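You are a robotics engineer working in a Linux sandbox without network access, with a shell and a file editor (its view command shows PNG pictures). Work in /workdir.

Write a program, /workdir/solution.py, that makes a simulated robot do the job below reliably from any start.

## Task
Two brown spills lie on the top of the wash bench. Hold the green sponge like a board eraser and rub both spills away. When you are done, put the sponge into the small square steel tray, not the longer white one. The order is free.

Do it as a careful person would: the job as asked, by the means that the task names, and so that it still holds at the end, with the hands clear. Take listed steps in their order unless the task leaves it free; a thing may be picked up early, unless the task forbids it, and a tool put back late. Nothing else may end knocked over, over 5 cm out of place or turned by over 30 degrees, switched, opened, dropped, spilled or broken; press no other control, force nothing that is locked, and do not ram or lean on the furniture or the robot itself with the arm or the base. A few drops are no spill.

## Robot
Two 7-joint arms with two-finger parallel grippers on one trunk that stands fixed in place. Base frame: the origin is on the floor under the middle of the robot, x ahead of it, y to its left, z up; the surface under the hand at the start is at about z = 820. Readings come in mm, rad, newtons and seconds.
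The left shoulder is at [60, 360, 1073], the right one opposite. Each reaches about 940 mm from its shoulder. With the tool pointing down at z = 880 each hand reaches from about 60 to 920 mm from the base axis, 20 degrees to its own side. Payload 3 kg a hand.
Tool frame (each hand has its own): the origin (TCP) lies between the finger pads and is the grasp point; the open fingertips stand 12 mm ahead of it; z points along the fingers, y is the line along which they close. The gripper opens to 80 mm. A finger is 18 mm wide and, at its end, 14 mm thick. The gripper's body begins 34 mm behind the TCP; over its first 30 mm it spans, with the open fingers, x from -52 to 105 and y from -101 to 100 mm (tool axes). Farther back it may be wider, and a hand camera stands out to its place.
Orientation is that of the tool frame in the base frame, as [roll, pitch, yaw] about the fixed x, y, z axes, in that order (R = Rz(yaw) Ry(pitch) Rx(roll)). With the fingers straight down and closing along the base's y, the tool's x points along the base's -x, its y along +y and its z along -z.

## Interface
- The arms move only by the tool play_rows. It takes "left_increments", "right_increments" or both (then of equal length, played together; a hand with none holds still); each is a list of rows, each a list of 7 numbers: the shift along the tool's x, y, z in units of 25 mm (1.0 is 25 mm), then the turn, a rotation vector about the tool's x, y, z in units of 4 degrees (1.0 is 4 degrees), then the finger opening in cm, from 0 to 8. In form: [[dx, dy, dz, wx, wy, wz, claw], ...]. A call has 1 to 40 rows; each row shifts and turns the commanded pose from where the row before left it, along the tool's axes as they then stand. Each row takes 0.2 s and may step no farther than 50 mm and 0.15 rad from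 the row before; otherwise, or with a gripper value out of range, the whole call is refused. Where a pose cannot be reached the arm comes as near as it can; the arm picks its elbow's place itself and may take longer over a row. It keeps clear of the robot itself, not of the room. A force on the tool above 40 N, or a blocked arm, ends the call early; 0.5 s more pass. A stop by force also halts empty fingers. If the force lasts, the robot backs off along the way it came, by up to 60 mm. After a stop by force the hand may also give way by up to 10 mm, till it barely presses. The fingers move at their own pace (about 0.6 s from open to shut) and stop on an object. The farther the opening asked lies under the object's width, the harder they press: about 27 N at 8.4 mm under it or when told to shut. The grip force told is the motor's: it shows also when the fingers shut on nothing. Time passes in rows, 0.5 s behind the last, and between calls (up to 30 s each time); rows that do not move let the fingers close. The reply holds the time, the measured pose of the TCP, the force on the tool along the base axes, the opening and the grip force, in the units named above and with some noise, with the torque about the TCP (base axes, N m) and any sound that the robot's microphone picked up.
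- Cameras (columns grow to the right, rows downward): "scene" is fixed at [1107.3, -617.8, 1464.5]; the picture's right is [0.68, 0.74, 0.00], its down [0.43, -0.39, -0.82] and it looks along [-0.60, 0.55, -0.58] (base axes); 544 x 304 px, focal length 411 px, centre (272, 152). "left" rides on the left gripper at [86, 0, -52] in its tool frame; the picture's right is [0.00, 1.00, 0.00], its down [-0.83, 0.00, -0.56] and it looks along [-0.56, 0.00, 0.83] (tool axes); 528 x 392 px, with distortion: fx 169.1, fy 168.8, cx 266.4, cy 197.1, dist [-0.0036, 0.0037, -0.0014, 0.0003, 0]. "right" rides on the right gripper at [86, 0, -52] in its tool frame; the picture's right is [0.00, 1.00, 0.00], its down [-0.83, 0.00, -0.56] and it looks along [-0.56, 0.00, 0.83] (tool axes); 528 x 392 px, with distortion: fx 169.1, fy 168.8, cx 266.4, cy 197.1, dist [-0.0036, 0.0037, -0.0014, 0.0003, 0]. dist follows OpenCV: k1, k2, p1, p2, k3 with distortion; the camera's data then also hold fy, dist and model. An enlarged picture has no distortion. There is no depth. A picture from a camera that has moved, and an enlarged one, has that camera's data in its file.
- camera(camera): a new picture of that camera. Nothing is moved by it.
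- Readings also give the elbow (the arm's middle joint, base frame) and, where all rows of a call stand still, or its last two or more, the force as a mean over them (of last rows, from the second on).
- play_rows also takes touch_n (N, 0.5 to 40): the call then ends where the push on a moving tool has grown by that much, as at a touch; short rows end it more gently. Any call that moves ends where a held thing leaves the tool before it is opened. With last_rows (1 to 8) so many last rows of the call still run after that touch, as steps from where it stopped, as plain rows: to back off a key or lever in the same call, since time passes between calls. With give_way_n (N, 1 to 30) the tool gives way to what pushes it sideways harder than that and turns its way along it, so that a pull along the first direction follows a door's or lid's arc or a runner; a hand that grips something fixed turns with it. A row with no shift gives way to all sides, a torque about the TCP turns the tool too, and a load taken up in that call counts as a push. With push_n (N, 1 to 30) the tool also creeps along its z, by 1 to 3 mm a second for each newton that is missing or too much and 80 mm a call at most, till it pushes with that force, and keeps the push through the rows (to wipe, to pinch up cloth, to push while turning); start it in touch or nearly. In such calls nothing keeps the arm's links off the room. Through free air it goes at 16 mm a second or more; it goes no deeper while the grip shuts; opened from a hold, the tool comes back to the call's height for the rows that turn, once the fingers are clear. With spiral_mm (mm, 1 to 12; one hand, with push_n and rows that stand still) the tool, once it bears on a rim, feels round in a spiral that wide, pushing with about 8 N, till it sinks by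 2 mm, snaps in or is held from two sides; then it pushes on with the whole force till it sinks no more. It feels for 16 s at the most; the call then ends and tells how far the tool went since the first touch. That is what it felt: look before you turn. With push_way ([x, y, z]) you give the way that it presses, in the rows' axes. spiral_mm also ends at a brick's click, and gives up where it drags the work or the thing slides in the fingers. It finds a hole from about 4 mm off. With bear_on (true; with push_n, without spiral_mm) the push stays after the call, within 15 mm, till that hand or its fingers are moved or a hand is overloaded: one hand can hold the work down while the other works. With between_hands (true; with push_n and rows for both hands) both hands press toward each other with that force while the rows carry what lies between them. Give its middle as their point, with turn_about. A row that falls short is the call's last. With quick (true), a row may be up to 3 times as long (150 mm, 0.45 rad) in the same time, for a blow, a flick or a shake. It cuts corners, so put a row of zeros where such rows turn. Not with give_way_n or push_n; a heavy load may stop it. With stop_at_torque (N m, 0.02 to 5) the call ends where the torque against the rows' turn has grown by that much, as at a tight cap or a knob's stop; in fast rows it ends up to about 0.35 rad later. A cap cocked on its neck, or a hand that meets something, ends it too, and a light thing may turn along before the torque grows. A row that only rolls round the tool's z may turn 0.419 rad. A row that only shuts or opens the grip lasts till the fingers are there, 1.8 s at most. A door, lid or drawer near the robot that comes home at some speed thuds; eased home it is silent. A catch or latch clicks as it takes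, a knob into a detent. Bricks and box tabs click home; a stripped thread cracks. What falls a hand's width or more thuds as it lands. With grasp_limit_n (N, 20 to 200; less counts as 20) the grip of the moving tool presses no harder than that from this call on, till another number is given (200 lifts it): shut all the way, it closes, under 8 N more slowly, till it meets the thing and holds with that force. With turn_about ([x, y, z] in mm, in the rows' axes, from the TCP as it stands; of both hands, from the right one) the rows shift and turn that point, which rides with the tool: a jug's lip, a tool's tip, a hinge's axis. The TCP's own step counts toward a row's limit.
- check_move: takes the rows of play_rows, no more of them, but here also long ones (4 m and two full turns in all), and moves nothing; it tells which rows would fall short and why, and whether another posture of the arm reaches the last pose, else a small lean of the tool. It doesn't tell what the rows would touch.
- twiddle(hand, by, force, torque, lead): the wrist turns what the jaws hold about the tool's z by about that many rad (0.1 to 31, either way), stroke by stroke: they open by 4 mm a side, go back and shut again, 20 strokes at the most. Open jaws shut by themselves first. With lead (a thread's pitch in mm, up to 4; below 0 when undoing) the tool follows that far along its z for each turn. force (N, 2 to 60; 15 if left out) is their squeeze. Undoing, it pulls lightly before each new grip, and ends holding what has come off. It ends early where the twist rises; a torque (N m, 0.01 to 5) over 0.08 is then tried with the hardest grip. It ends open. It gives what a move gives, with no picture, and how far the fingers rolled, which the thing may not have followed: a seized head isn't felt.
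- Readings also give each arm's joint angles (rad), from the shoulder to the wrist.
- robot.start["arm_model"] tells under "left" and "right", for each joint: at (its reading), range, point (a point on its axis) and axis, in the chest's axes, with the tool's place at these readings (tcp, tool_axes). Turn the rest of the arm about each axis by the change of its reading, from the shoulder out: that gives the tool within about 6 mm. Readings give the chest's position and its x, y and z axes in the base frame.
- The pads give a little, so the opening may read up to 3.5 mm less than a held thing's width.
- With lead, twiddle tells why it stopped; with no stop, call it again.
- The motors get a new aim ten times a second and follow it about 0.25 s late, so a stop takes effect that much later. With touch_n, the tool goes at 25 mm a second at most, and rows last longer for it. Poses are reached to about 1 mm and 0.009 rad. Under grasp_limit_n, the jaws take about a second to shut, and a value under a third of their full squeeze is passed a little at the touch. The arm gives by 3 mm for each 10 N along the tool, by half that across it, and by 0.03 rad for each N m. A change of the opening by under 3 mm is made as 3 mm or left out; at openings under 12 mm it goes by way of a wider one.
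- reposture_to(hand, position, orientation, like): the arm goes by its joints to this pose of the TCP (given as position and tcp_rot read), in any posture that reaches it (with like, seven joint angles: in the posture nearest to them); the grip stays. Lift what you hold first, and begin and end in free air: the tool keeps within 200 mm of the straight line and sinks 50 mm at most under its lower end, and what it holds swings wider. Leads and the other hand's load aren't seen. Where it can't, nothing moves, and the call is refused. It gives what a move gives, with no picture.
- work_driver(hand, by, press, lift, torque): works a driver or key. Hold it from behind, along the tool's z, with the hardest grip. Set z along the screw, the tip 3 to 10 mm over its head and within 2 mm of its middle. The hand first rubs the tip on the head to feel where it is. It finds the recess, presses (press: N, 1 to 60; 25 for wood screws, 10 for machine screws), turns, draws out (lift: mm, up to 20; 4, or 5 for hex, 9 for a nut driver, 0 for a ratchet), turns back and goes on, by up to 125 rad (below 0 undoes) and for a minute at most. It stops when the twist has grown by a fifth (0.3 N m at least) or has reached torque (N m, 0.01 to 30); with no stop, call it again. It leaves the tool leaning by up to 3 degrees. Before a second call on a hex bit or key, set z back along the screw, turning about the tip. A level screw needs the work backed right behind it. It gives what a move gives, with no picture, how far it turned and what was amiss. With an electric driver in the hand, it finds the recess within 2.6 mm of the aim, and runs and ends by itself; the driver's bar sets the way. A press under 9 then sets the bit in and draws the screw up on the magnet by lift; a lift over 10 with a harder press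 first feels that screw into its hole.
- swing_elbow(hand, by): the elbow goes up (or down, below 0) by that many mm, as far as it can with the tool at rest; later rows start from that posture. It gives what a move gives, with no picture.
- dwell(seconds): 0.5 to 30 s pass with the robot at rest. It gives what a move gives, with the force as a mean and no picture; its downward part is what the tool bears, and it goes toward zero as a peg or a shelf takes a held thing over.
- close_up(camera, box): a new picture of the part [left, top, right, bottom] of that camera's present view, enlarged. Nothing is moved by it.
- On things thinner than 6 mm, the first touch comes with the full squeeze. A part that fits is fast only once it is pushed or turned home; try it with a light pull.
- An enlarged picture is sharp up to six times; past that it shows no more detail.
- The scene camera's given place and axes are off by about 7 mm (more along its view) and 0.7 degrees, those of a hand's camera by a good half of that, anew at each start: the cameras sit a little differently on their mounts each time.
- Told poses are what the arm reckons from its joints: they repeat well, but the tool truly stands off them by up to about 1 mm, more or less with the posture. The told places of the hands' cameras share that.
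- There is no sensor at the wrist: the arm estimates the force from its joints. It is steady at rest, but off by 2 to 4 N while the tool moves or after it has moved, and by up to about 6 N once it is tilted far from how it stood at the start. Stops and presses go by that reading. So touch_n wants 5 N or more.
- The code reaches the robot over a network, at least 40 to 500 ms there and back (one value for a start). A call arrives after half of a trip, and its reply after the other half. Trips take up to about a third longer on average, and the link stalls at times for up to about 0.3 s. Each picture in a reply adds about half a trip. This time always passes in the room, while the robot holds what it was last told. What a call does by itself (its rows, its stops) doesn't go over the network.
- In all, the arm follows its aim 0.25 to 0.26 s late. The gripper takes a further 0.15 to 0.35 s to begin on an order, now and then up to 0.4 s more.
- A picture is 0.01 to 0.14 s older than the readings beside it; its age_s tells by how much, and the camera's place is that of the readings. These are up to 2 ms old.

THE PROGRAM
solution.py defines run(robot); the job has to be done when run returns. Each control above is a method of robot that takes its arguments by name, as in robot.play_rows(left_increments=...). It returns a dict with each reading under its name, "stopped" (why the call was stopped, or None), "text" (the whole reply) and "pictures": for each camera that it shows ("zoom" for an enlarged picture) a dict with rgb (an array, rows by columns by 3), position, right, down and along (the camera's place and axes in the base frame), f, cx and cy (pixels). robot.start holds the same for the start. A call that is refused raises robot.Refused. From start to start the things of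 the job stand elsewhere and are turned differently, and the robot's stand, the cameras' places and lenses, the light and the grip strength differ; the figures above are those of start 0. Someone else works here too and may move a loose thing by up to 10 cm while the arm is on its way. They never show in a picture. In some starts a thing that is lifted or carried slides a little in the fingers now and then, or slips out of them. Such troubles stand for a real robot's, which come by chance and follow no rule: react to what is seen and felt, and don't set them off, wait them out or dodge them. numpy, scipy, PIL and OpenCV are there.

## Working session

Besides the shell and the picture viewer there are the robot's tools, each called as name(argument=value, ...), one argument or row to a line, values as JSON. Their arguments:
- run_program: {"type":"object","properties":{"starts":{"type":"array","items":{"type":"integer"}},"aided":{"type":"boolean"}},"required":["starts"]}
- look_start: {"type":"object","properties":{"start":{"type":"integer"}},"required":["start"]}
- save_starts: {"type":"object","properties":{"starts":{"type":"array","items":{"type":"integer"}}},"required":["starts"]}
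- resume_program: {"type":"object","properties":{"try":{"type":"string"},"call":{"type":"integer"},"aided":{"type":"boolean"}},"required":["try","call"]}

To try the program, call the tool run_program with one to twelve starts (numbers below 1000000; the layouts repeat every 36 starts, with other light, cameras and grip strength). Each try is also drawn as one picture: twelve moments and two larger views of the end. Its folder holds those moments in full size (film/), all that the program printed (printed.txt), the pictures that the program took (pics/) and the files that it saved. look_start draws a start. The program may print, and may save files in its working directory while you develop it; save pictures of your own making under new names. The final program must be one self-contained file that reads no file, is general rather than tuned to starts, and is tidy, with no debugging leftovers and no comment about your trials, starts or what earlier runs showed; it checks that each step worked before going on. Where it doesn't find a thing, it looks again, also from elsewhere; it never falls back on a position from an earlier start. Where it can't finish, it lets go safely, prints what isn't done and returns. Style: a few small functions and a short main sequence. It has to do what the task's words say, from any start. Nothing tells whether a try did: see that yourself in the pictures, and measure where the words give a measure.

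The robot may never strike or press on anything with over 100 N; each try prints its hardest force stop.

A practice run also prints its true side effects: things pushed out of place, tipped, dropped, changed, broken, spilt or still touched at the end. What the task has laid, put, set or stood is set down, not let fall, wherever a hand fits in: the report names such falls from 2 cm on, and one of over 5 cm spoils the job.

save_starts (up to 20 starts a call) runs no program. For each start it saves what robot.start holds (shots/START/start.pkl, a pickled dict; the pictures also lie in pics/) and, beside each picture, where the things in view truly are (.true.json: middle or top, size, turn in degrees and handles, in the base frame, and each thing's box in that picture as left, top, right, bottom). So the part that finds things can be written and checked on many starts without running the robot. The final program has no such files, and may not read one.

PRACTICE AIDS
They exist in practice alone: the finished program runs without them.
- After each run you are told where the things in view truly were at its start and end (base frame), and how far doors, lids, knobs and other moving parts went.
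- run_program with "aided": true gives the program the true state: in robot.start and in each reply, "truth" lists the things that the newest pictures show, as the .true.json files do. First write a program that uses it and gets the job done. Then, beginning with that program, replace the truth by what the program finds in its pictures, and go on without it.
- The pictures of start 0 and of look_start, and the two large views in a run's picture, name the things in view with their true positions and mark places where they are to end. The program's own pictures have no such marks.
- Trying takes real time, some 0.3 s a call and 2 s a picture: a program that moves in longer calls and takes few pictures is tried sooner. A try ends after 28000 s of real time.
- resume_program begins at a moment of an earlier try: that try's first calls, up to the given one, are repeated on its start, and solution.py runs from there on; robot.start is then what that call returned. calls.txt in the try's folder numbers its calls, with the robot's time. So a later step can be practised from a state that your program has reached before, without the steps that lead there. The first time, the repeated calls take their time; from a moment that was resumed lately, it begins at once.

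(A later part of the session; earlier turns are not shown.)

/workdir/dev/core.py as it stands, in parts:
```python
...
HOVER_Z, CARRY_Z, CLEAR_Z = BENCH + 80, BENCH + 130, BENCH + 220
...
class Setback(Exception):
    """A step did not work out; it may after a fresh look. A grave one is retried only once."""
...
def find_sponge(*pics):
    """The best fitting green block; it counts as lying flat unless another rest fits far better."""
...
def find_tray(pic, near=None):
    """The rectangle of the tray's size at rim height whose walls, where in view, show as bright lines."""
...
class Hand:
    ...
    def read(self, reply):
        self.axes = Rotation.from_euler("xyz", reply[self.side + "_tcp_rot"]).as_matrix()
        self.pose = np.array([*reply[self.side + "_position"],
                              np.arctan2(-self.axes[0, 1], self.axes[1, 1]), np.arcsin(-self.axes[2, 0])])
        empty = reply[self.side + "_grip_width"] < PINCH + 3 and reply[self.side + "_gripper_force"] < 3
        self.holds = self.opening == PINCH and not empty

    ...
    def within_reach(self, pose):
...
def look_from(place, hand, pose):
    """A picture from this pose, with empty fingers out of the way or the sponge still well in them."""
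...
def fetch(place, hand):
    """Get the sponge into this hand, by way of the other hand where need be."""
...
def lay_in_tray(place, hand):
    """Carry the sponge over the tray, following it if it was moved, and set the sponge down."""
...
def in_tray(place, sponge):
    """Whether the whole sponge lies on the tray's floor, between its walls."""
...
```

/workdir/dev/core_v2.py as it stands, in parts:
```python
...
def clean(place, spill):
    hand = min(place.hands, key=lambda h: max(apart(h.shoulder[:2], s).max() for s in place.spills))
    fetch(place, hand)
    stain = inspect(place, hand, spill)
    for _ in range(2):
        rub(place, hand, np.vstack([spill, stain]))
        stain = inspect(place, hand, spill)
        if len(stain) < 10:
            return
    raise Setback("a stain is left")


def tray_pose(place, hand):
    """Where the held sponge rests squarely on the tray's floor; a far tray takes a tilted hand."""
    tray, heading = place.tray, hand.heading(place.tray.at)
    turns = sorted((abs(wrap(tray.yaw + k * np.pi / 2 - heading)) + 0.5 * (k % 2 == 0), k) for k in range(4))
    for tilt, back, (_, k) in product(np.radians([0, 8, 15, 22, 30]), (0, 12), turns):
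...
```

run_program(
  starts=[75,72,70,74,76,77],
  aided=true,
)

```text
start 75: the program ran to its end; ended at 185 s after 95 calls; force stops 0; side effects: wash sponge was dropped, not set down; sponge was let fall 10 cm into its place; picture: runs/027_start75/film.png
truly, at the start (base frame, mm): sponge middle [568.0, 33.0, 836.0]; drip tray middle [536.0, -430.0, 845.0], turned 111.0 degrees; smeared pump casing middle [800.0, -287.0, 904.0], turned 0.0 degrees; measuring jug middle [920.0, -467.0, 892.0], turned -90.0 degrees; ultrasonic bath start button middle [683.0, 470.0, 850.0], slid to -0.0 (shut 0.0, open 5.0); ultrasonic bath lid middle [789.0, 550.0, 1003.0], turned to -0.0 degrees (shut 0.0, open 100.0)
truly, at the end (base frame, mm): sponge middle [550.0, -458.0, 840.0]; drip tray middle [537.0, -430.0, 845.0], turned 111.0 degrees; ultrasonic bath start button middle [683.0, 470.0, 850.0], slid to -0.0 (shut 0.0, open 5.0); ultrasonic bath lid middle [789.0, 550.0, 1003.0], turned to -0.0 degrees (shut 0.0, open 100.0)
truly, parts that move: ultrasonic bath start button slides from 0 (shut) to 5 (open) mm: -0 at the start, -0 to -0 on the way, -0 at the end; ultrasonic bath lid turns from 0 (shut) to 100 (open) degrees: -0 at the start, -0 to -0 on the way, -0 at the end
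Setback in putting the sponge into the steel tray: the sponge slipped out of the fingers
Setback in putting the sponge into the steel tray: a finger met something beside the sponge
Setback in putting the sponge into the steel tray: a finger met something beside the sponge
Setback in putting the sponge into the steel tray: a finger met something beside the sponge
Setback in putting the sponge into the steel tray: a finger met something beside the sponge
Setback in putting the sponge into the steel tray: a finger met something beside the sponge
Setback in putting the sponge into the steel tray: a finger met something beside the sponge
Setback in putting the sponge into the steel tray: a finger met something beside the sponge
Not done: putting the sponge into the steel tray

start 72: the program ran to its end; ended at 45 s after 25 calls; force stops 0; side effects: wash sponge was dropped, not set down; sponge was let fall 8 cm into its place; picture: runs/027_start72/film.png
truly, at the start (base frame, mm): sponge middle [740.0, -126.0, 836.0]; drip tray middle [706.0, -364.0, 845.0], turned 100.0 degrees; ultrasonic bath start button middle [633.0, 520.0, 850.0], slid to -0.0 (shut 0.0, open 5.0); smeared pump casing middle [939.0, -190.0, 904.0], turned 0.0 degrees; ultrasonic bath lid middle [739.0, 600.0, 1003.0], turned to -0.0 degrees (shut 0.0, open 100.0)
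truly, at the end (base frame, mm): sponge middle [687.0, -334.0, 857.0]; drip tray middle [706.0, -364.0, 845.0], turned 100.0 degrees; ultrasonic bath lid middle [739.0, 600.0, 1003.0], turned to -0.0 degrees (shut 0.0, open 100.0); ultrasonic bath start button middle [633.0, 520.0, 850.0], slid to -0.0 (shut 0.0, open 5.0)
truly, parts that move: ultrasonic bath start button slides from 0 (shut) to 5 (open) mm: -0 at the start, -0 to -0 on the way, -0 at the end; ultrasonic bath lid turns from 0 (shut) to 100 (open) degrees: -0 at the start, -0 to -0 on the way, -0 at the end
Setback in putting the sponge into the steel tray: the sponge slipped out of the fingers
Both spills are rubbed away and the sponge lies in the steel tray.

start 70: the program ran to its end; ended at 72 s after 40 calls; force stops 0; side effects: none; picture: runs/027_start70/film.png
truly, at the start (base frame, mm): sponge middle [570.0, -47.0, 836.0]; drip tray middle [644.0, -385.0, 845.0], turned 10.0 degrees
truly, at the end (base frame, mm): sponge middle [645.0, -378.0, 840.0]; drip tray middle [644.0, -385.0, 845.0], turned 10.0 degrees; ultrasonic bath start button middle [683.0, 520.0, 850.0], slid to -0.0 (shut 0.0, open 5.0); ultrasonic bath lid middle [789.0, 600.0, 1003.0], turned to -0.0 degrees (shut 0.0, open 100.0)
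truly, parts that move: ultrasonic bath start button slides from 0 (shut) to 5 (open) mm: -0 at the start, -0 to -0 on the way, -0 at the end; ultrasonic bath lid turns from 0 (shut) to 100 (open) degrees: -0 at the start, -0 to -0 on the way, -0 at the end
Setback in putting the sponge into the steel tray: the sponge slipped out of the fingers
Both spills are rubbed away and the sponge lies in the steel tray.

start 74: the program ran to its end; ended at 80 s after 40 calls; force stops 0; side effects: none; picture: runs/027_start74/film.png
truly, at the start (base frame, mm): sponge middle [590.0, 28.0, 836.0]; drip tray middle [604.0, -369.0, 845.0], turned -71.0 degrees; smeared pump casing middle [883.0, -140.0, 904.0], turned 0.0 degrees; measuring jug middle [1003.0, -320.0, 892.0], turned -90.0 degrees; ultrasonic bath start button middle [733.0, 570.0, 850.0], slid to -0.0 (shut 0.0, open 5.0)
truly, at the end (base frame, mm): sponge middle [608.0, -370.0, 840.0]; drip tray middle [604.0, -369.0, 845.0], turned -71.0 degrees
truly, parts that move: ultrasonic bath start button slides from 0 (shut) to 5 (open) mm: -0 at the start, -0 to -0 on the way, -0 at the end
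Setback in putting the sponge into the steel tray: the sponge slipped out of the fingers
Both spills are rubbed away and the sponge lies in the steel tray.

start 76: the program ran to its end; ended at 75 s after 41 calls; force stops 0; side effects: none; picture: runs/027_start76/film.png
truly, at the start (base frame, mm): sponge middle [592.0, -203.0, 836.0]; drip tray middle [706.0, -435.0, 845.0], turned -43.0 degrees; draining tray middle [959.0, 100.0, 840.0], turned -90.0 degrees; smeared pump casing middle [839.0, -190.0, 904.0], turned 0.0 degrees
truly, at the end (base frame, mm): sponge middle [710.0, -437.0, 840.0]; drip tray middle [706.0, -435.0, 845.0], turned -43.0 degrees; ultrasonic bath start button middle [683.0, 520.0, 850.0], slid to -0.0 (shut 0.0, open 5.0); ultrasonic bath lid middle [789.0, 600.0, 1003.0], turned to -0.0 degrees (shut 0.0, open 100.0)
truly, parts that move: ultrasonic bath start button slides from 0 (shut) to 5 (open) mm: -0 at the start, -0 to -0 on the way, -0 at the end; ultrasonic bath lid turns from 0 (shut) to 100 (open) degrees: -0 at the start, -0 to -0 on the way, -0 at the end
Setback in putting the sponge into the steel tray: the sponge slipped out of the fingers
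Both spills are rubbed away and the sponge lies in the steel tray.

start 77: the program ran to its end; ended at 76 s after 41 calls; force stops 0; side effects: none; picture: runs/027_start77/film.png
truly, at the start (base frame, mm): sponge middle [704.0, -58.0, 836.0]; drip tray middle [556.0, -382.0, 845.0], turned 62.0 degrees; smeared pump casing middle [800.0, -322.0, 904.0], turned 0.0 degrees
truly, at the end (base frame, mm): sponge middle [558.0, -385.0, 840.0]; drip tray middle [556.0, -382.0, 845.0], turned 62.0 degrees; ultrasonic bath start button middle [683.0, 520.0, 850.0], slid to -0.0 (shut 0.0, open 5.0); ultrasonic bath lid middle [789.0, 600.0, 1003.0], turned to -0.0 degrees (shut 0.0, open 100.0)
truly, parts that move: ultrasonic bath start button slides from 0 (shut) to 5 (open) mm: -0 at the start, -0 to -0 on the way, -0 at the end; ultrasonic bath lid turns from 0 (shut) to 100 (open) degrees: -0 at the start, -0 to -0 on the way, -0 at the end
Setback in putting the sponge into the steel tray: the sponge slipped out of the fingers
Both spills are rubbed away and the sponge lies in the steel tray.
```

```bash
cd /workdir && wc -l dev/core.py && sed -n 1,380p dev/core.py
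```

```text
726 dev/core.py
"""Rub two spills off the wash bench with the sponge, then lay the sponge in the steel tray.

Lengths are in mm, in the base frame. A hand's pose is [x, y, z, yaw, tilt]: at yaw 0 its camera
is on the robot's side, and a positive tilt points the fingers away from the camera.
"""
from collections import namedtuple
from itertools import product

import cv2
import numpy as np
from scipy import ndimage
from scipy.optimize import least_squares
from scipy.spatial.transform import Rotation

BENCH = 820.0
SPONGE = (90.0, 60.0, 32.0)
SPONGE_RESTS = (SPONGE, (90.0, 32.0, 60.0), (60.0, 32.0, 90.0))  # flat, on its side, on its end
TRAY = (160.0, 140.0, 50.0)
TRAY_FLOOR, RIM = BENCH + 4, BENCH + TRAY[2]
TALLEST = BENCH + 175
AREA, CELL = (380.0, 1120.0, -760.0, 520.0), 2.0  # mapped part of the room, and the map's grid

HOLD = 22.5  # the TCP's height over the underside of the held sponge
HOVER_Z, CARRY_Z, CLEAR_Z = BENCH + 80, BENCH + 130, BENCH + 220
OPEN, PINCH = 80.0, 18.0  # finger openings; the pinch is firm enough to rub with
PRESS_N, PASSES = 9.0, 8
PATIENCE = 8  # setbacks after which a step is given up
LOOKOUTS = ((590, 265, 1180), (690, 200, 1120), (480, 330, 1200), (640, 400, 1180))  # left; right mirrored
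PARKED = (450, 400, 1180)

# Points on the gripper in its tool frame: the body, the block in front of it, the camera.
BODY = np.array([*product((-32, 32), np.linspace(-101, 101, 9), (-34, -110)),
                 *product((-52,), (-25, 25), (-40, -100)),
                 *product((96,), (-20, 20), (-45,)), *product((112,), (-20, 20), (-68,))], float)
OPEN_FINGERS = np.array([*product((-9, 9), (-56, -40, 40, 56), (12,))], float)

Sponge = namedtuple("Sponge", "at yaw size misfit camera_shift")
Tray = namedtuple("Tray", "at yaw score")


class Spill:
    def __init__(self, points):
        self.points, self.middle = points, points.mean(0)
        self.passes = 0  # how often the sponge has been rubbed over all of it


class Setback(Exception):
    """A step did not work out; it may after a fresh look. A grave one is retried only once."""

    def __init__(self, why, grave=False):
        super().__init__(why)
        self.weight = PATIENCE // 2 if grave else 1


def way(angle):
    return np.array([np.cos(angle), np.sin(angle)])


def axes_at(yaw):
    return np.array([way(yaw), way(yaw + np.pi / 2)])


def wrap(angle, period=2 * np.pi):
    return (angle + period / 2) % period - period / 2


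def apart(a, b):
    return np.linalg.norm(np.subtract(a, b), axis=-1)


def at_height(pose, z):
    return np.array([pose[0], pose[1], z, pose[3], pose[4]])


def frame(pose):
    return Rotation.from_euler("yz", [-pose[4], pose[3]]).as_matrix() @ np.diag([-1.0, 1.0, -1.0])


def trace(start, waypoints, step):
    """Poses along straight legs, no farther apart than one row may go."""
    poses = []
    for end in waypoints:
        count = max(apart(start[:3], end[:3]) / step, apart(start[3:], end[3:]) / 0.12)
        poses += list(np.linspace(start, end, int(count) + 2)[1:])
        start = end
    return poses


# ---------------------------------------------------------------- seeing

def grid(area=AREA, cell=CELL):
    return np.stack(np.meshgrid(np.arange(*area[:2], cell), np.arange(*area[2:], cell), indexing="ij"), -1)


def around(point, half):
    return (point[0] - half, point[0] + half, point[1] - half, point[1] + half)


def lookup(chart, points):
    cells = (np.atleast_2d(points)[:, :2] - AREA[::2]) / CELL
    return ndimage.map_coordinates(chart, cells.T, order=1, mode="nearest")


def project(pic, points):
    ray = points - pic["position"]
    depth = np.maximum(ray @ pic["along"], 1.0)
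    x, y = ray @ pic["right"] / depth, ray @ pic["down"] / depth
    k1, k2, p1, p2, k3 = pic.get("dist", np.zeros(5))
    r2 = np.minimum(x * x + y * y, 6.0)
    radial = 1 + r2 * (k1 + r2 * (k2 + r2 * k3))
    x, y = (x * radial + 2 * p1 * x * y + p2 * (r2 + 2 * x * x),
            y * radial + 2 * p2 * x * y + p1 * (r2 + 2 * y * y))
    return pic["f"] * x + pic["cx"], pic.get("fy", pic["f"]) * y + pic["cy"]


def top_view(pic, z, xy):
    """A hand camera's picture laid on the level plane z, and where the gripper leaves it in view."""
    u, v = project(pic, np.dstack([xy, np.full(xy.shape[:2], z)]))
    rgb = cv2.remap(pic["rgb"].astype(np.float32), u.astype(np.float32), v.astype(np.float32),
                    cv2.INTER_LINEAR, borderMode=cv2.BORDER_REPLICATE)
    side, low = np.abs(u - pic["cx"]) / pic["f"], (v - pic["cy"]) / pic["f"]
    fingers = (low > 0.25) & (side > 0.3) & (side < 0.42 + low)
    return rgb, (u > 1) & (u < pic["rgb"].shape[1] - 2) & (v > 1) & (low < 0.78) & ~fingers


def is_green(rgb):
    """Clearly green patches, together with the duller green that adjoins them."""
    r, g, b = np.moveaxis(cv2.GaussianBlur(rgb.astype(np.float32), (0, 0), 0.8), -1, 0)
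    excess = (g - (r + b) / 2 - 3) / (g + 1)
    clear = ndimage.binary_opening((excess > 0.24) & (g > 1.12 * b) & (g > 1.3 * r), iterations=2)
    dull = ndimage.binary_opening((excess > 0.14) & (g > 1.05 * b) & (g > 1.18 * r), iterations=2)
    return ndimage.binary_propagation(clear, mask=dull)


def blobs(mask, least, most, cell=CELL):
    labels, _ = ndimage.label(mask)
    areas = np.bincount(labels.ravel()) * cell ** 2
    return [labels == k for k in range(1, len(areas)) if least < areas[k] < most]


def distance_to(mask):
    return ndimage.distance_transform_edt(~mask) * CELL if mask.any() else np.full(mask.shape, 1000.0)


def fit_block(outline, pic, z, size):
    """Place a rounded block on the bench so that its silhouette on the plane z fits the outline.

    How far the camera truly stands off its told place, along its view, is fitted with it.
    """
    ways, rounding = way(np.linspace(0.05, 2 * np.pi + 0.05, 48, endpoint=False)), 7.0
    seen = ((outline - pic["position"][:2]) @ ways).max(0)
    corners = np.array([*product((-1, 1), (-1, 1))]) * (np.array(size[:2]) / 2 - rounding)
    blur = 0.6 * (pic["position"][2] - z) / pic["f"]

    def misfit(guess):
        eye = pic["position"] + guess[3] * pic["along"]
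        scales = (pic["position"][2] - z) / (eye[2] - BENCH - np.array([[2.0], [size[2] - 1]]))
        placed = guess[:2] - eye[:2] + corners @ axes_at(guess[2])
        return np.append((((placed @ ways).max(0) + rounding) * scales).max(0) + blur - seen, 0.4 * guess[3])

    best = min((least_squares(misfit, [*outline.mean(0), yaw, 0], x_scale=[1, 1, 0.02, 1])
                for yaw in np.arange(4) * np.pi / 4), key=lambda fit: fit.cost)
    return Sponge(best.x[:2], best.x[2], size, np.sqrt(np.mean(best.fun ** 2)), best.x[3])


def find_sponge(*pics):
    """The best fitting green block; it counts as lying flat unless another rest fits far better."""
    z, xy, found = BENCH + SPONGE[2] / 2, grid(cell=1.5), []
    for pic in pics:
        green = is_green(top_view(pic, z, xy)[0])
        u, v = project(pic, np.dstack([xy, np.full(xy.shape[:2], z)]))
        green &= (u > 0) & (u < pic["rgb"].shape[1]) & (v > 0) & (v < pic["rgb"].shape[0])
        for blob in blobs(green, 1500, 40000, 1.5):
            outline = xy[blob & ~ndimage.binary_erosion(blob)]
            found += [fit_block(outline, pic, z, size) for size in SPONGE_RESTS]
    return min((s for s in found if s.misfit < 12), default=None,
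               key=lambda s: s.misfit if s.size == SPONGE else 1.5 * s.misfit + 1.5)


def find_tray(pic, near=None):
    """The rectangle of the tray's size at rim height whose walls, where in view, show as bright lines."""
    area = AREA if near is None else around(near.at, 220)
    rgb, seen = top_view(pic, RIM, grid(area))
    seen &= distance_to(is_green(rgb)) > 6
    light = cv2.GaussianBlur(np.log(rgb.mean(-1) + 20), (0, 0), 0.7)
    rows, cols = light.shape
    span, best = int(np.hypot(rows, cols)), Tray(None, 0.0, 0.0)
    shifted = np.maximum(apart(np.indices((span, span)).T, span / 2) * CELL - 8, 0)
    for degrees in range(0, 90, 3):
        turn = cv2.getRotationMatrix2D((cols / 2, rows / 2), degrees, 1)
        turn[:, 2] += (span - cols) / 2, (span - rows) / 2
        turned = cv2.warpAffine(light, turn, (span, span), borderMode=cv2.BORDER_REPLICATE)
        valid = cv2.warpAffine(seen.astype(np.float32), turn, (span, span))
        lines = [half_walls(turned, valid, axis) for axis in (0, 1)]
        for yaw, size in zip(np.radians([-degrees, 90 - degrees]), (TRAY[:2], TRAY[1::-1])):
            twisted = 0.0 if near is None else max(abs(wrap(yaw - near.yaw, np.pi)) - 0.06, 0)
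            if twisted > 0.6:
                continue
            doubt = 0.0 if near is None else np.minimum(0.06 * shifted + 6 * twisted, 0.8)
            out, along = np.rint((np.array(size) / 2 - [[2], [38]]) / CELL).astype(int)
            score = sum(np.roll(lines[axis], (side * out[axis], half * along[1 - axis]), (axis, 1 - axis))
                        for axis, side, half in product((0, 1), (1, -1), (1, -1))) - doubt
            row, col = np.unravel_index(score.argmax(), score.shape)
            if score[row, col] > best.score:
                place = (cv2.invertAffineTransform(turn) @ [col, row, 1])[::-1] * CELL + area[::2]
                best = Tray(place, yaw, score[row, col])
    return best if best.score > (1.5 if near is None else 0.7) else None


def half_walls(light, valid, axis):
    """Evidence for or against a bright line, half as long as a tray's wall, square to this axis."""
    a, b = (light - np.roll(light, shift, axis) for shift in (2, -2))
    ridge = np.clip(np.minimum(a, b) / 0.07, -0.5, 1) + np.clip(np.maximum(a, b) / 0.27, 0, 1)
    total, share = (ndimage.uniform_filter1d(m, int(58 / CELL), 1 - axis) for m in (ridge * valid, valid))
    line = total / np.maximum(share, 0.3)
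    line = sum(ndimage.maximum_filter1d(line, slack, axis) for slack in (1, 3, 5)) / 3
    return share * (np.minimum(line, 0.9 + 0.1 * line) - 0.55)


def tint(pic, z):
    """Top view in log colour, relative to the bench, which fills most of the middle of the view."""
    rgb, seen = top_view(pic, BENCH, grid((500, 900, -450, 350), 8.0))
    bench = np.median(np.log(rgb[seen] + 8), 0)
    rgb, seen = top_view(pic, z, grid())
    return np.log(cv2.GaussianBlur(rgb, (0, 0), 1.0) + 8) - bench, seen


def find_bare_bench(pic):
    colour, seen = tint(pic, BENCH)
    light = colour.mean(-1)
    plain = (seen & (ndimage.gaussian_gradient_magnitude(light, 1.0) < 0.025)
             & (np.abs(light) < 0.45) & (np.ptp(colour, axis=-1) < 0.12))
    patches = blobs(ndimage.binary_opening(plain, iterations=3), 0, np.inf)
    return ndimage.binary_closing(max(patches, key=np.sum, default=plain), iterations=5)


def find_spills(pic, bare):
    """Each dark brown patch that is wholly in view, with bare bench around it."""
    colour, seen = tint(pic, BENCH)
    red, green, blue = np.moveaxis(colour, -1, 0)
    brown = ndimage.binary_closing(seen & (red - blue > 0.17) & (red - green > 0.08), iterations=2)
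    spills = []
    for patch in blobs(ndimage.binary_fill_holes(brown), 1500, 12000):
        ring = np.abs(distance_to(patch) - 14) < 4
        if np.median(green[patch]) < -0.1 and bare[ring].mean() > 0.5 and seen[ring].mean() > 0.75:
            spills.append(Spill(grid()[patch]))
    return spills


def find_stain(pic, spill):
    """Points at a spill's place that are still browner than the bench around; None if it is hidden."""
    radius = apart(spill.points, spill.middle).max() + 12
    xy = grid(around(spill.middle, radius + 25))
    rgb, seen = top_view(pic, BENCH, xy)
    seen &= distance_to(is_green(rgb)) > 10
    inside = apart(xy, spill.middle) < radius
    if seen[apart(xy, spill.middle) < radius - 20].mean() < 0.9:
        return None
    colour = np.log(cv2.GaussianBlur(rgb, (0, 0), 1.5) + 8)
    warmth = colour[..., 0] - colour[..., 2]
    stain = seen & inside & (warmth - np.median(warmth[seen & ~inside]) > 0.045)
    return xy[ndimage.binary_opening(stain)]


def find_tall_things(pics):
    """Distance from each place to dark things that show at every height in every view."""
    dark, shown = True, False
    for pic, height in product(pics, (5, 40, 75)):
        colour, seen = tint(pic, BENCH + height)
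        red, green, blue = np.moveaxis(colour, -1, 0)
        metal = (blue < -0.55) | (red - blue > 0.2) & (blue < 0.1)
        dark, shown = dark & (~seen | metal & (green - red < 0.3)), shown | seen & (height == 5)
    cores = distance_to(~ndimage.binary_fill_holes(distance_to(dark & shown) < 8)) > 40
    cores &= ~ndimage.binary_propagation(cores & (np.indices(cores.shape)[0] == 0), mask=cores)  # the floor
    return distance_to(cores) - 32


# ---------------------------------------------------------------- moving

class Hand:
    def __init__(self, robot, side):
        self.robot, self.side = robot, side
        self.shoulder = np.add(robot.start["chest position"], robot.start["arm_model"][side]["point"][0])
        self.opening, self.camera_shift = OPEN, 0.0
        self.silhouette = False  # of the sponge in the camera, as it was picked up
        self.read(robot.start)

    def read(self, reply):
        self.axes = Rotation.from_euler("xyz", reply[self.side + "_tcp_rot"]).as_matrix()
        self.pose = np.array([*reply[self.side + "_position"],
                              np.arctan2(-self.axes[0, 1], self.axes[1, 1]), np.arcsin(-self.axes[2, 0])])
        empty = reply[self.side + "_grip_width"] < PINCH + 3 and reply[self.side + "_gripper_force"] < 3
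        self.holds = self.opening == PINCH and not empty

    def look(self):
        pic = self.robot.camera(camera=self.side)["pictures"][self.side]
        return {**pic, "position": pic["position"] + self.camera_shift * pic["along"]}

    def play(self, rows, **options):
        """Play the rows; tells why they were stopped, if they were."""
        held = self.holds and self.opening == PINCH
        for first in range(0, len(rows), 40):
            batch = [[*map(float, row), self.opening / 10] for row in rows[first:first + 40]]
            try:
                reply = self.robot.play_rows(**{self.side + "_increments": batch}, **options)
            except self.robot.Refused as why:
                raise Setback(f"a move was refused: {why}")
            self.read(reply)
            if held and not self.holds:
                raise Setback("the sponge slipped out of the fingers")
            if reply["stopped"]:
                return reply["stopped"]
        return None

    def rows(self, waypoints, step):
        point, axes, rows = self.pose[:3], self.axes, []
        for pose in trace(self.pose, waypoints, step):
            turn = Rotation.from_matrix(axes.T @ frame(pose)).as_rotvec(degrees=True)
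            rows.append([*(axes.T @ (pose[:3] - point) / 25), *(turn / 4)])
            point, axes = pose[:3], frame(pose)
        return rows

    def move(self, *waypoints, step=30.0, **options):
        stopped = self.play(self.rows(waypoints, step), **options)
        if stopped:
            raise Setback(stopped, grave="force" in stopped or "blocked" in stopped)
        if not options and apart(self.pose[:3], waypoints[-1][:3]) > 2.5:
            self.play(self.rows(waypoints[-1:], step))
            if apart(self.pose[:3], waypoints[-1][:3]) > 8:
                raise Setback(f"the {self.side} arm fell short")

    def feel(self, pose, newtons=6.0):
        """Go slowly toward the pose; tells whether a touch ended the move."""
        return self.play(self.rows([pose], 4.0), touch_n=newtons) is not None

    def grip(self, opening):
        self.opening = opening
        self.play([np.zeros(6)] * 2)

    def is_at(self, pose):
        return apart(self.pose[:3], pose[:3]) < 15 and apart(self.pose[3:], pose[3:]) < 0.15

    def heading(self, point):
        return np.arctan2(point[1] - self.shoulder[1], point[0] - self.shoulder[0])

    def upright(self, place):
        """The upright pose at a place that is given for the left hand and mirrored for the right."""
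        return np.array([place[0], place[1] * np.sign(self.shoulder[1]), place[2], 0.0, 0.0])

    def reaches(self, pose, spare=0.0):
        """Whether the wrist, 207 mm up the tool's axis and 88 mm beside it, is within the arm's span."""
        along = frame(pose)[:, 2]
        flange = pose[:3] - 207 * along - self.shoulder
        span = np.hypot(flange @ along, np.linalg.norm(np.cross(flange, along)) - 88)
        return span < 712 - spare and abs(pose[3] - self.heading(pose)) < 1.9 - spare / 100

    def within_reach(self, pose):
        pose = np.array(pose, float)
        for _ in range(40):
            if self.reaches(np.array([*pose[:3], self.heading(pose), pose[4]]), 8):
                break
            pose[:2] -= 5 * way(self.heading(pose))
        return pose


class Workplace:
    """The two hands, and what was last seen on the bench."""

    def __init__(self, robot):
        self.hands = Hand(robot, "left"), Hand(robot, "right")
        self.sponge = self.tray = None
        self.spills = []
        self.to_tall = self.to_edge = np.full(grid().shape[:2], 1000.0)

    def other(self, hand):
        return self.hands[hand is self.hands[0]]

    def outside_tray(self, points):
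        """How far the points lie outside the tray's walls; negative inside."""
        if self.tray is None:
```

```bash
cd /workdir && sed -n 380,760p dev/core.py
```

```text
        if self.tray is None:
            return np.full(np.shape(points)[:-1], 1000.0)
        local = (points[..., :2] - self.tray.at) @ axes_at(self.tray.yaw).T
        return (np.abs(local) - np.array(TRAY[:2]) / 2).max(-1)

    def clearance(self, pose, parts=BODY):
        """The least gap between these parts of a hand at this pose and tall things or the tray's walls."""
        points = pose[:3] + parts @ frame(pose).T
        gaps = np.minimum(np.where(points[:, 2] < TALLEST, lookup(self.to_tall, points), 1000),
                          np.where(points[:, 2] < RIM + 3, np.abs(self.outside_tray(points)), 1000))
        return gaps.min()

    def free_spot(self, hands, near):
        """A place with bare bench all round, in easy reach of these hands and close to `near`."""
        xy = grid()
        cost = apart(xy, near) + 4 * np.maximum(90 - self.to_edge, 0) + 8 * np.maximum(150 - self.to_tall, 0)
        cost += 8 * np.maximum(110 - self.outside_tray(xy), 0) + 1000 * (self.to_edge < 55)
        for hand in hands:
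            cost += 8 * np.maximum(apart(xy, hand.shoulder[:2]) - 740, 0)
        return xy[np.unravel_index(cost.argmin(), cost.shape)]


def travel(place, hand, goal):
    """Go to the goal over the low things and round the tall ones, or else over those too."""
    level = CARRY_Z if hand.holds else HOVER_Z
    start, end = (at_height(pose, max(pose[2], level)) for pose in (hand.pose, goal))
    wanted = min(20, place.clearance(start) - 3, place.clearance(end) - 3)
    routes = [[start, (start + end) / 2 - [back, 0, 0, 0, 0], end] for back in (0, 40, 80, 120)]
    over = [hand.within_reach(at_height(pose, max(pose[2], CLEAR_Z))) for pose in (start, end)]
    route = next((r for r in routes if min(map(place.clearance, trace(start, r, 20))) >= wanted),
                 [start, *over, end])
    hand.move(*route, goal, step=25.0 if hand.holds else 35.0)


def park(place, hand):
    if not hand.is_at(hand.upright(PARKED)):
        travel(place, hand, hand.upright(PARKED))


def look_from(place, hand, pose):
    """A picture from this pose, with empty fingers out of the way or the sponge still well in them."""
    travel(place, hand, pose)
    if not hand.holds and hand.opening < OPEN:
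        hand.grip(OPEN)
    pic = hand.look()
    if hand.holds:
        now = is_green(pic["rgb"])
        if (now & hand.silhouette).sum() < 0.7 * (now | hand.silhouette).sum():
            raise Setback("the sponge has slid in the fingers")
    return pic


def note_spills(place, pic, bare):
    for spill in find_spills(pic, bare):
        if len(place.spills) < 2 and all(apart(spill.middle, s.middle) > 60 for s in place.spills):
            place.spills.append(spill)


def survey(place):
    """Map the bench with both empty hands, from further lookouts until all that is needed shows."""
    for lookout in LOOKOUTS:
        pics = {hand.side: look_from(place, hand, hand.upright(lookout))
                for hand in sorted(place.hands, key=lambda h: h.pose[2])}
        place.sponge = find_sponge(*pics.values())
        tray = find_tray(pics["right"]) or find_tray(pics["left"])
        place.tray = tray or place.tray
        place.to_tall = find_tall_things(pics.values())
        bare = {side: find_bare_bench(pic) for side, pic in pics.items()}
        for side in ("left", "right"):
            note_spills(place, pics[side], bare[side])
        free = bare["left"] | bare["right"] | (place.sponge is not None and apart(grid(), place.sponge.at) < 80)
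        place.to_edge = distance_to(~np.pad(free, 1))[1:-1, 1:-1]
        if place.sponge and tray and len(place.spills) == 2:
            return
    if not place.sponge:
        raise Setback("the sponge is nowhere to be seen", grave=True)


# ---------------------------------------------------------------- handling the sponge

def grip_pose(place, hand, sponge, spare):
    """An upright grip across the flat sponge's width that the hand reaches freely, or None."""
    heading = hand.heading(sponge.at)
    floor = TRAY_FLOOR if place.outside_tray(sponge.at) < 0 else BENCH
    for turn in sorted(wrap(sponge.yaw - heading + np.array([0, np.pi])), key=abs):
        pose = np.array([*sponge.at, floor + HOLD, heading + turn, 0.0])
        if (sponge.size == SPONGE and hand.reaches(at_height(pose, CARRY_Z), spare)
                and place.clearance(pose) > spare and place.clearance(pose, OPEN_FINGERS) > spare / 2):
            return pose
    return None


def line_up(place, hand):
    """Hover over the sponge, following it if it was moved; the pose to grip it in, if there is one."""
    for _ in range(5):
        pose = grip_pose(place, hand, place.sponge, 0)
        if pose is None or hand.is_at(at_height(pose, HOVER_Z)):
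            return pose
        place.sponge = find_sponge(look_from(place, hand, at_height(pose, HOVER_Z)))
        if place.sponge is None or place.sponge.misfit > 6:
            break
        if apart(place.sponge.at, pose[:2]) < 25 and place.sponge.misfit < 2.5:
            hand.camera_shift += place.sponge.camera_shift
    raise Setback("the sponge is not where it was seen")


def between_fingers(pic, pose):
    """Whether the sponge's near end stands where it must for this grip to take its middle."""
    strip = grid((-70, -19, -16, 17))
    green = is_green(top_view(pic, pose[2] - HOLD, pose[:2] + strip @ axes_at(pose[3]))[0])
    return (green == (strip[..., 0] > 2 - SPONGE[0] / 2)).mean() > 0.75


def pick_up(place, hand):
    """Grip the sponge from above by its long sides, once it is seen to lie between the fingers."""
    park(place, place.other(hand))
    pose = line_up(place, hand)
    if pose is None:
        return
    place.sponge = None
    hand.move(at_height(pose, HOVER_Z))
    if hand.feel(pose, 8.0) and hand.pose[2] > pose[2] + 4:
        raise Setback("a finger met something beside the sponge")
    if not between_fingers(hand.look(), pose):
        raise Setback("the sponge is not between the fingers")
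    hand.grip(PINCH)
    hand.move(at_height(pose, pose[2] + 15))
    if not hand.holds:
        raise Setback("the fingers did not close on the sponge")
    hand.silhouette = is_green(hand.look()["rgb"])


def touch_down(hand, pose, lowest):
    """Lower the held sponge until it bears; tells whether it got down to about the pose's height."""
    if hand.feel(at_height(pose, lowest)) and hand.pose[2] > pose[2] + 6:
        hand.feel(at_height(pose, lowest))
    return hand.pose[2] < pose[2] + 18


def release(hand):
    hand.grip(SPONGE[1] + 10)
    hand.move(at_height(hand.pose, hand.pose[2] + 60), step=10.0)


def set_down(place, hand):
    """Lay the sponge on the bench nearby, where both hands reach it."""
    spot = place.free_spot(place.hands, hand.pose[:2])
    pose = np.array([*spot, BENCH + HOLD, 0.0, 0.0])
    travel(place, hand, at_height(pose, CARRY_Z))
    touch_down(hand, pose, BENCH + 15)
    release(hand)


def let_go(place):
    for hand in place.hands:
        if hand.holds:
            set_down(place, hand)


def look_afresh(place):
    let_go(place)
    survey(place)


def stroke(place, hand, start, end, tip_z, press):
    """Draw the shut fingertips from start to end at this height, or pressed on what is there."""
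    def poses(turn, tilt):
        pose = np.array([*start, tip_z, hand.heading(start) + turn, tilt])
        pose[:3] -= 12 * frame(pose)[:, 2]
        return pose, pose + [*(end - start), 0, 0, 0]

    options = [poses(turn, tilt) for tilt in np.radians([0, 15, 25, 33]) for turn in (0, 0.4, -0.4, 0.8, -0.8)]
    options = [pair for pair in options if all(hand.reaches(at_height(p, HOVER_Z), 5) for p in pair)]
    first, last = max(options, key=lambda pair: min(25, *map(place.clearance, pair)), default=(None, None))
    if first is None or place.clearance(first) < -10:
        raise Setback("the sponge is out of reach")
    park(place, place.other(hand))
    hand.grip(0.0)
    travel(place, hand, at_height(first, max(HOVER_Z, first[2] + 35)))
    if hand.feel(first - [0, 0, 12 * press, 0, 0]) != press:
        raise Setback("the sponge is not where it was seen")
    hand.move(at_height(last, hand.pose[2] - 1.5 * press), step=10.0)


def rearrange(place):
    """Tip a standing sponge flat, or slide a flat one to where a hand can grip it."""
    sponge, place.sponge = place.sponge, None
    hand = min(place.hands, key=lambda h: apart(h.shoulder[:2], sponge.at))
    if sponge.size == SPONGE:
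        spot = place.tray.at if place.outside_tray(sponge.at) < 0 else place.free_spot([hand], sponge.at)
        behind = 14 * (sponge.at - spot) / max(apart(sponge.at, spot), 1)  # it is to slide, not to roll
        stroke(place, hand, sponge.at + behind, spot + behind, BENCH + SPONGE[2], True)
    else:
        across = way(sponge.yaw + np.pi / 2)
        across = max(across, -across, key=lambda a: lookup(place.to_edge, sponge.at + 70 * a)[0])
        stroke(place, hand, sponge.at - 48 * across, sponge.at + 35 * across, BENCH + sponge.size[2] - 12, False)


def fetch(place, hand):
    """Get the sponge into this hand, by way of the other hand where need be."""
    for _ in range(8):
        if hand.holds:
            return
        if place.sponge is None:
            look_afresh(place)
        takers = [h for h in (hand, place.other(hand)) if grip_pose(place, h, place.sponge, 12) is not None]
        if takers:
            pick_up(place, takers[0])
        else:
            rearrange(place)
    raise Setback(f"the {hand.side} hand cannot get hold of the sponge")


# ---------------------------------------------------------------- the job

def rub(place, hand, spill, stain):
    """Press the sponge flat on the bench and rub to and fro, lane by lane, over spill and stain."""
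    points = np.vstack([spill.points, stain])
    (x0, y0), (x1, y1) = points.min(0), points.max(0)
    lanes = np.linspace(y0 + 12, y1 - 12, int((y1 - y0) / 30) + 1)
    path = [np.array([x, y, BENCH + HOLD, 0.0, 0.0])
            for k, y in enumerate(lanes) for x in ((x0, x1), (x1, x0))[k % 2]]
    travel(place, hand, at_height(path[0], CARRY_Z))
    if not touch_down(hand, path[0], BENCH + 15):
        raise Setback("the sponge does not lie flat on the bench")
    for _ in range(max(PASSES - spill.passes, PASSES // 2)):
        hand.move(*(at_height(pose, hand.pose[2]) for pose in path), step=14.0, push_n=PRESS_N)
        spill.passes += 1
        if hand.pose[2] < BENCH + 15:
            raise Setback("the sponge has slid up between the fingers")
        path.reverse()


def inspect(place, hand, spill):
    """What is left of the spill, seen past the held sponge."""
    for shift in ((72, 0), (85, -25), (60, -60)):
        pose = hand.within_reach([*(spill.middle + shift), CARRY_Z + 5, 0.0, 0.0])
        stain = find_stain(look_from(place, hand, pose), spill)
        if stain is not None:
            return stain
    raise Setback("the spill's place is hidden")


def clean(place, number):
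    """Rub a spill with the hand that reaches the spills best, until nothing of it shows."""
    if number >= len(place.spills):
        raise Setback("the spill is nowhere to be seen", grave=True)
    spill = place.spills[number]
    hand = min(place.hands, key=lambda h: max(apart(h.shoulder[:2], s.points).max() for s in place.spills))
    fetch(place, hand)
    for _ in range(3):
        stain = inspect(place, hand, spill)
        if spill.passes >= PASSES and len(stain) < 10:
            return
        rub(place, hand, spill, stain)
    raise Setback("a stain is left")


def over_rim(pose):
    """The lowest height of the TCP at which the gripper's body stays above the tray's rim."""
    return RIM + 4 - (BODY @ frame(pose).T)[:, 2].min()


def tray_pose(place, hand):
    """Where the held sponge rests squarely on the tray's floor; a far tray takes a tilted hand."""
    tray, heading = place.tray, hand.heading(place.tray.at)
    yaws = heading + wrap(tray.yaw + np.arange(4) * np.pi / 2 - heading)
    costs = np.abs(yaws - heading) + [0.5, 0, 0.5, 0] - 0.3 * (np.abs(yaws - hand.pose[3]) < 0.3)
    for tilt, back, yaw in product(np.radians([0, 8, 15, 22, 30]), (0, 12), yaws[np.argsort(costs)]):
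        z = TRAY_FLOOR + HOLD * np.cos(tilt) + SPONGE[0] / 2 * np.sin(tilt)
        pose = np.array([*(tray.at - back * way(heading)), z, yaw, tilt])
        pose[2] = max(z, over_rim(pose) + 1)
        if hand.reaches(at_height(pose, CARRY_Z), 3) and place.clearance(pose) > 8:
            return pose
    raise Setback("the tray is out of reach")


def lay_in_tray(place, hand):
    """Carry the sponge over the tray, following it if it was moved, and set the sponge down."""
    for _ in range(4):
        pose = tray_pose(place, hand)
        if hand.is_at(at_height(pose, CARRY_Z)):
            hand.move(at_height(pose, CARRY_Z))
            if not touch_down(hand, pose, max(pose[2] - 8, over_rim(pose))):
                raise Setback("the sponge met something on the way into the tray")
            return release(hand)
        tray = find_tray(look_from(place, hand, at_height(pose, CARRY_Z)), place.tray)
        if tray is None:
            break
        place.tray = tray
    raise Setback("the steel tray is not where it was seen")


def in_tray(place, sponge):
    """Whether the whole sponge lies on the tray's floor, between its walls."""
    if sponge is None or sponge.misfit > 6:
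        return False
    corners = np.array([*product((-0.5, 0.5), (-0.5, 0.5))]) * sponge.size[:2]
    corners = sponge.at + corners @ axes_at(sponge.yaw)
    return place.outside_tray(corners).max() < 4


def put_away(place):
    """Lay the sponge in the tray with the nearer hand, and see from above that it lies there."""
    if place.tray is None:
        raise Setback("the steel tray is nowhere to be seen", grave=True)
    hand = min(place.hands, key=lambda h: apart(h.shoulder[:2], place.tray.at))
    if not in_tray(place, place.sponge) or grip_pose(place, hand, place.sponge, 12) is not None:
        fetch(place, hand)
        lay_in_tray(place, hand)
    pic = look_from(place, hand, hand.within_reach([*(place.tray.at + [30, 0]), CLEAR_Z, 0.0, 0.0]))
    place.tray = find_tray(pic, place.tray) or place.tray
    if not in_tray(place, find_sponge(pic)):
        raise Setback("the sponge does not lie in the tray")


def clear_hands(place):
    let_go(place)
    for hand in place.hands:
        park(place, hand)


def persist(what, step, place, *arguments):
    """Do a step, and after a setback do it again from a fresh look; tells whether it was done."""
    setbacks = 0
    while setbacks < PATIENCE:
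        try:
            if setbacks:
                look_afresh(place)
            step(place, *arguments)
            return True
        except Setback as why:
            print(f"Setback in {what}: {why}")
            setbacks += why.weight
    print(f"Not done: {what}")
    return False


def run(robot):
    place = Workplace(robot)
    done = [persist("looking over the bench", survey, place),
            persist("rubbing away the first spill", clean, place, 0),
            persist("rubbing away the second spill", clean, place, 1),
            persist("putting the sponge into the steel tray", put_away, place),
            persist("clearing the hands", clear_hands, place)]
    if all(done):
        print("Both spills are rubbed away and the sponge lies in the steel tray.")
```

```bash
cd /workdir && cp dev/core.py dev/core_v3.py && python3 - <<'EOF'
p='dev/core.py'
s=open(p).read()
old=s[s.index("    if not in_tray(place, place.sponge) or grip_pose"):s.index("def clear_hands")]
new='''    for _ in range(2):
        if not in_tray(place, place.sponge):
            fetch(place, hand)
            lay_in_tray(place, hand)
        pic = look_from(place, hand, hand.within_reach([*(place.tray.at + [30, 0]), CLEAR_Z, 0.0, 0.0]))
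        place.tray, place.sponge = find_tray(pic, place.tray) or place.tray, find_sponge(pic)
        if in_tray(place, place.sponge):
            return
    raise Setback("the sponge does not lie in the tray")


'''
s=s.replace(old,new)
open(p,'w').write(s)
EOF
cp dev/core.py solution.py && python3 -m pyflakes solution.py; python3 -c "import ast;ast.parse(open('/workdir/solution.py').read())"; sed -n '/^def put_away/,/^def clear_hands/p' solution.py
```

```text
def put_away(place):
    """Lay the sponge in the tray with the nearer hand, and see from above that it lies there."""
    if place.tray is None:
        raise Setback("the steel tray is nowhere to be seen", grave=True)
    hand = min(place.hands, key=lambda h: apart(h.shoulder[:2], place.tray.at))
    for _ in range(2):
        if not in_tray(place, place.sponge):
            fetch(place, hand)
            lay_in_tray(place, hand)
        pic = look_from(place, hand, hand.within_reach([*(place.tray.at + [30, 0]), CLEAR_Z, 0.0, 0.0]))
        place.tray, place.sponge = find_tray(pic, place.tray) or place.tray, find_sponge(pic)
        if in_tray(place, place.sponge):
            return
    raise Setback("the sponge does not lie in the tray")


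def clear_hands(place):
python3.13: No module named pyflakes
```

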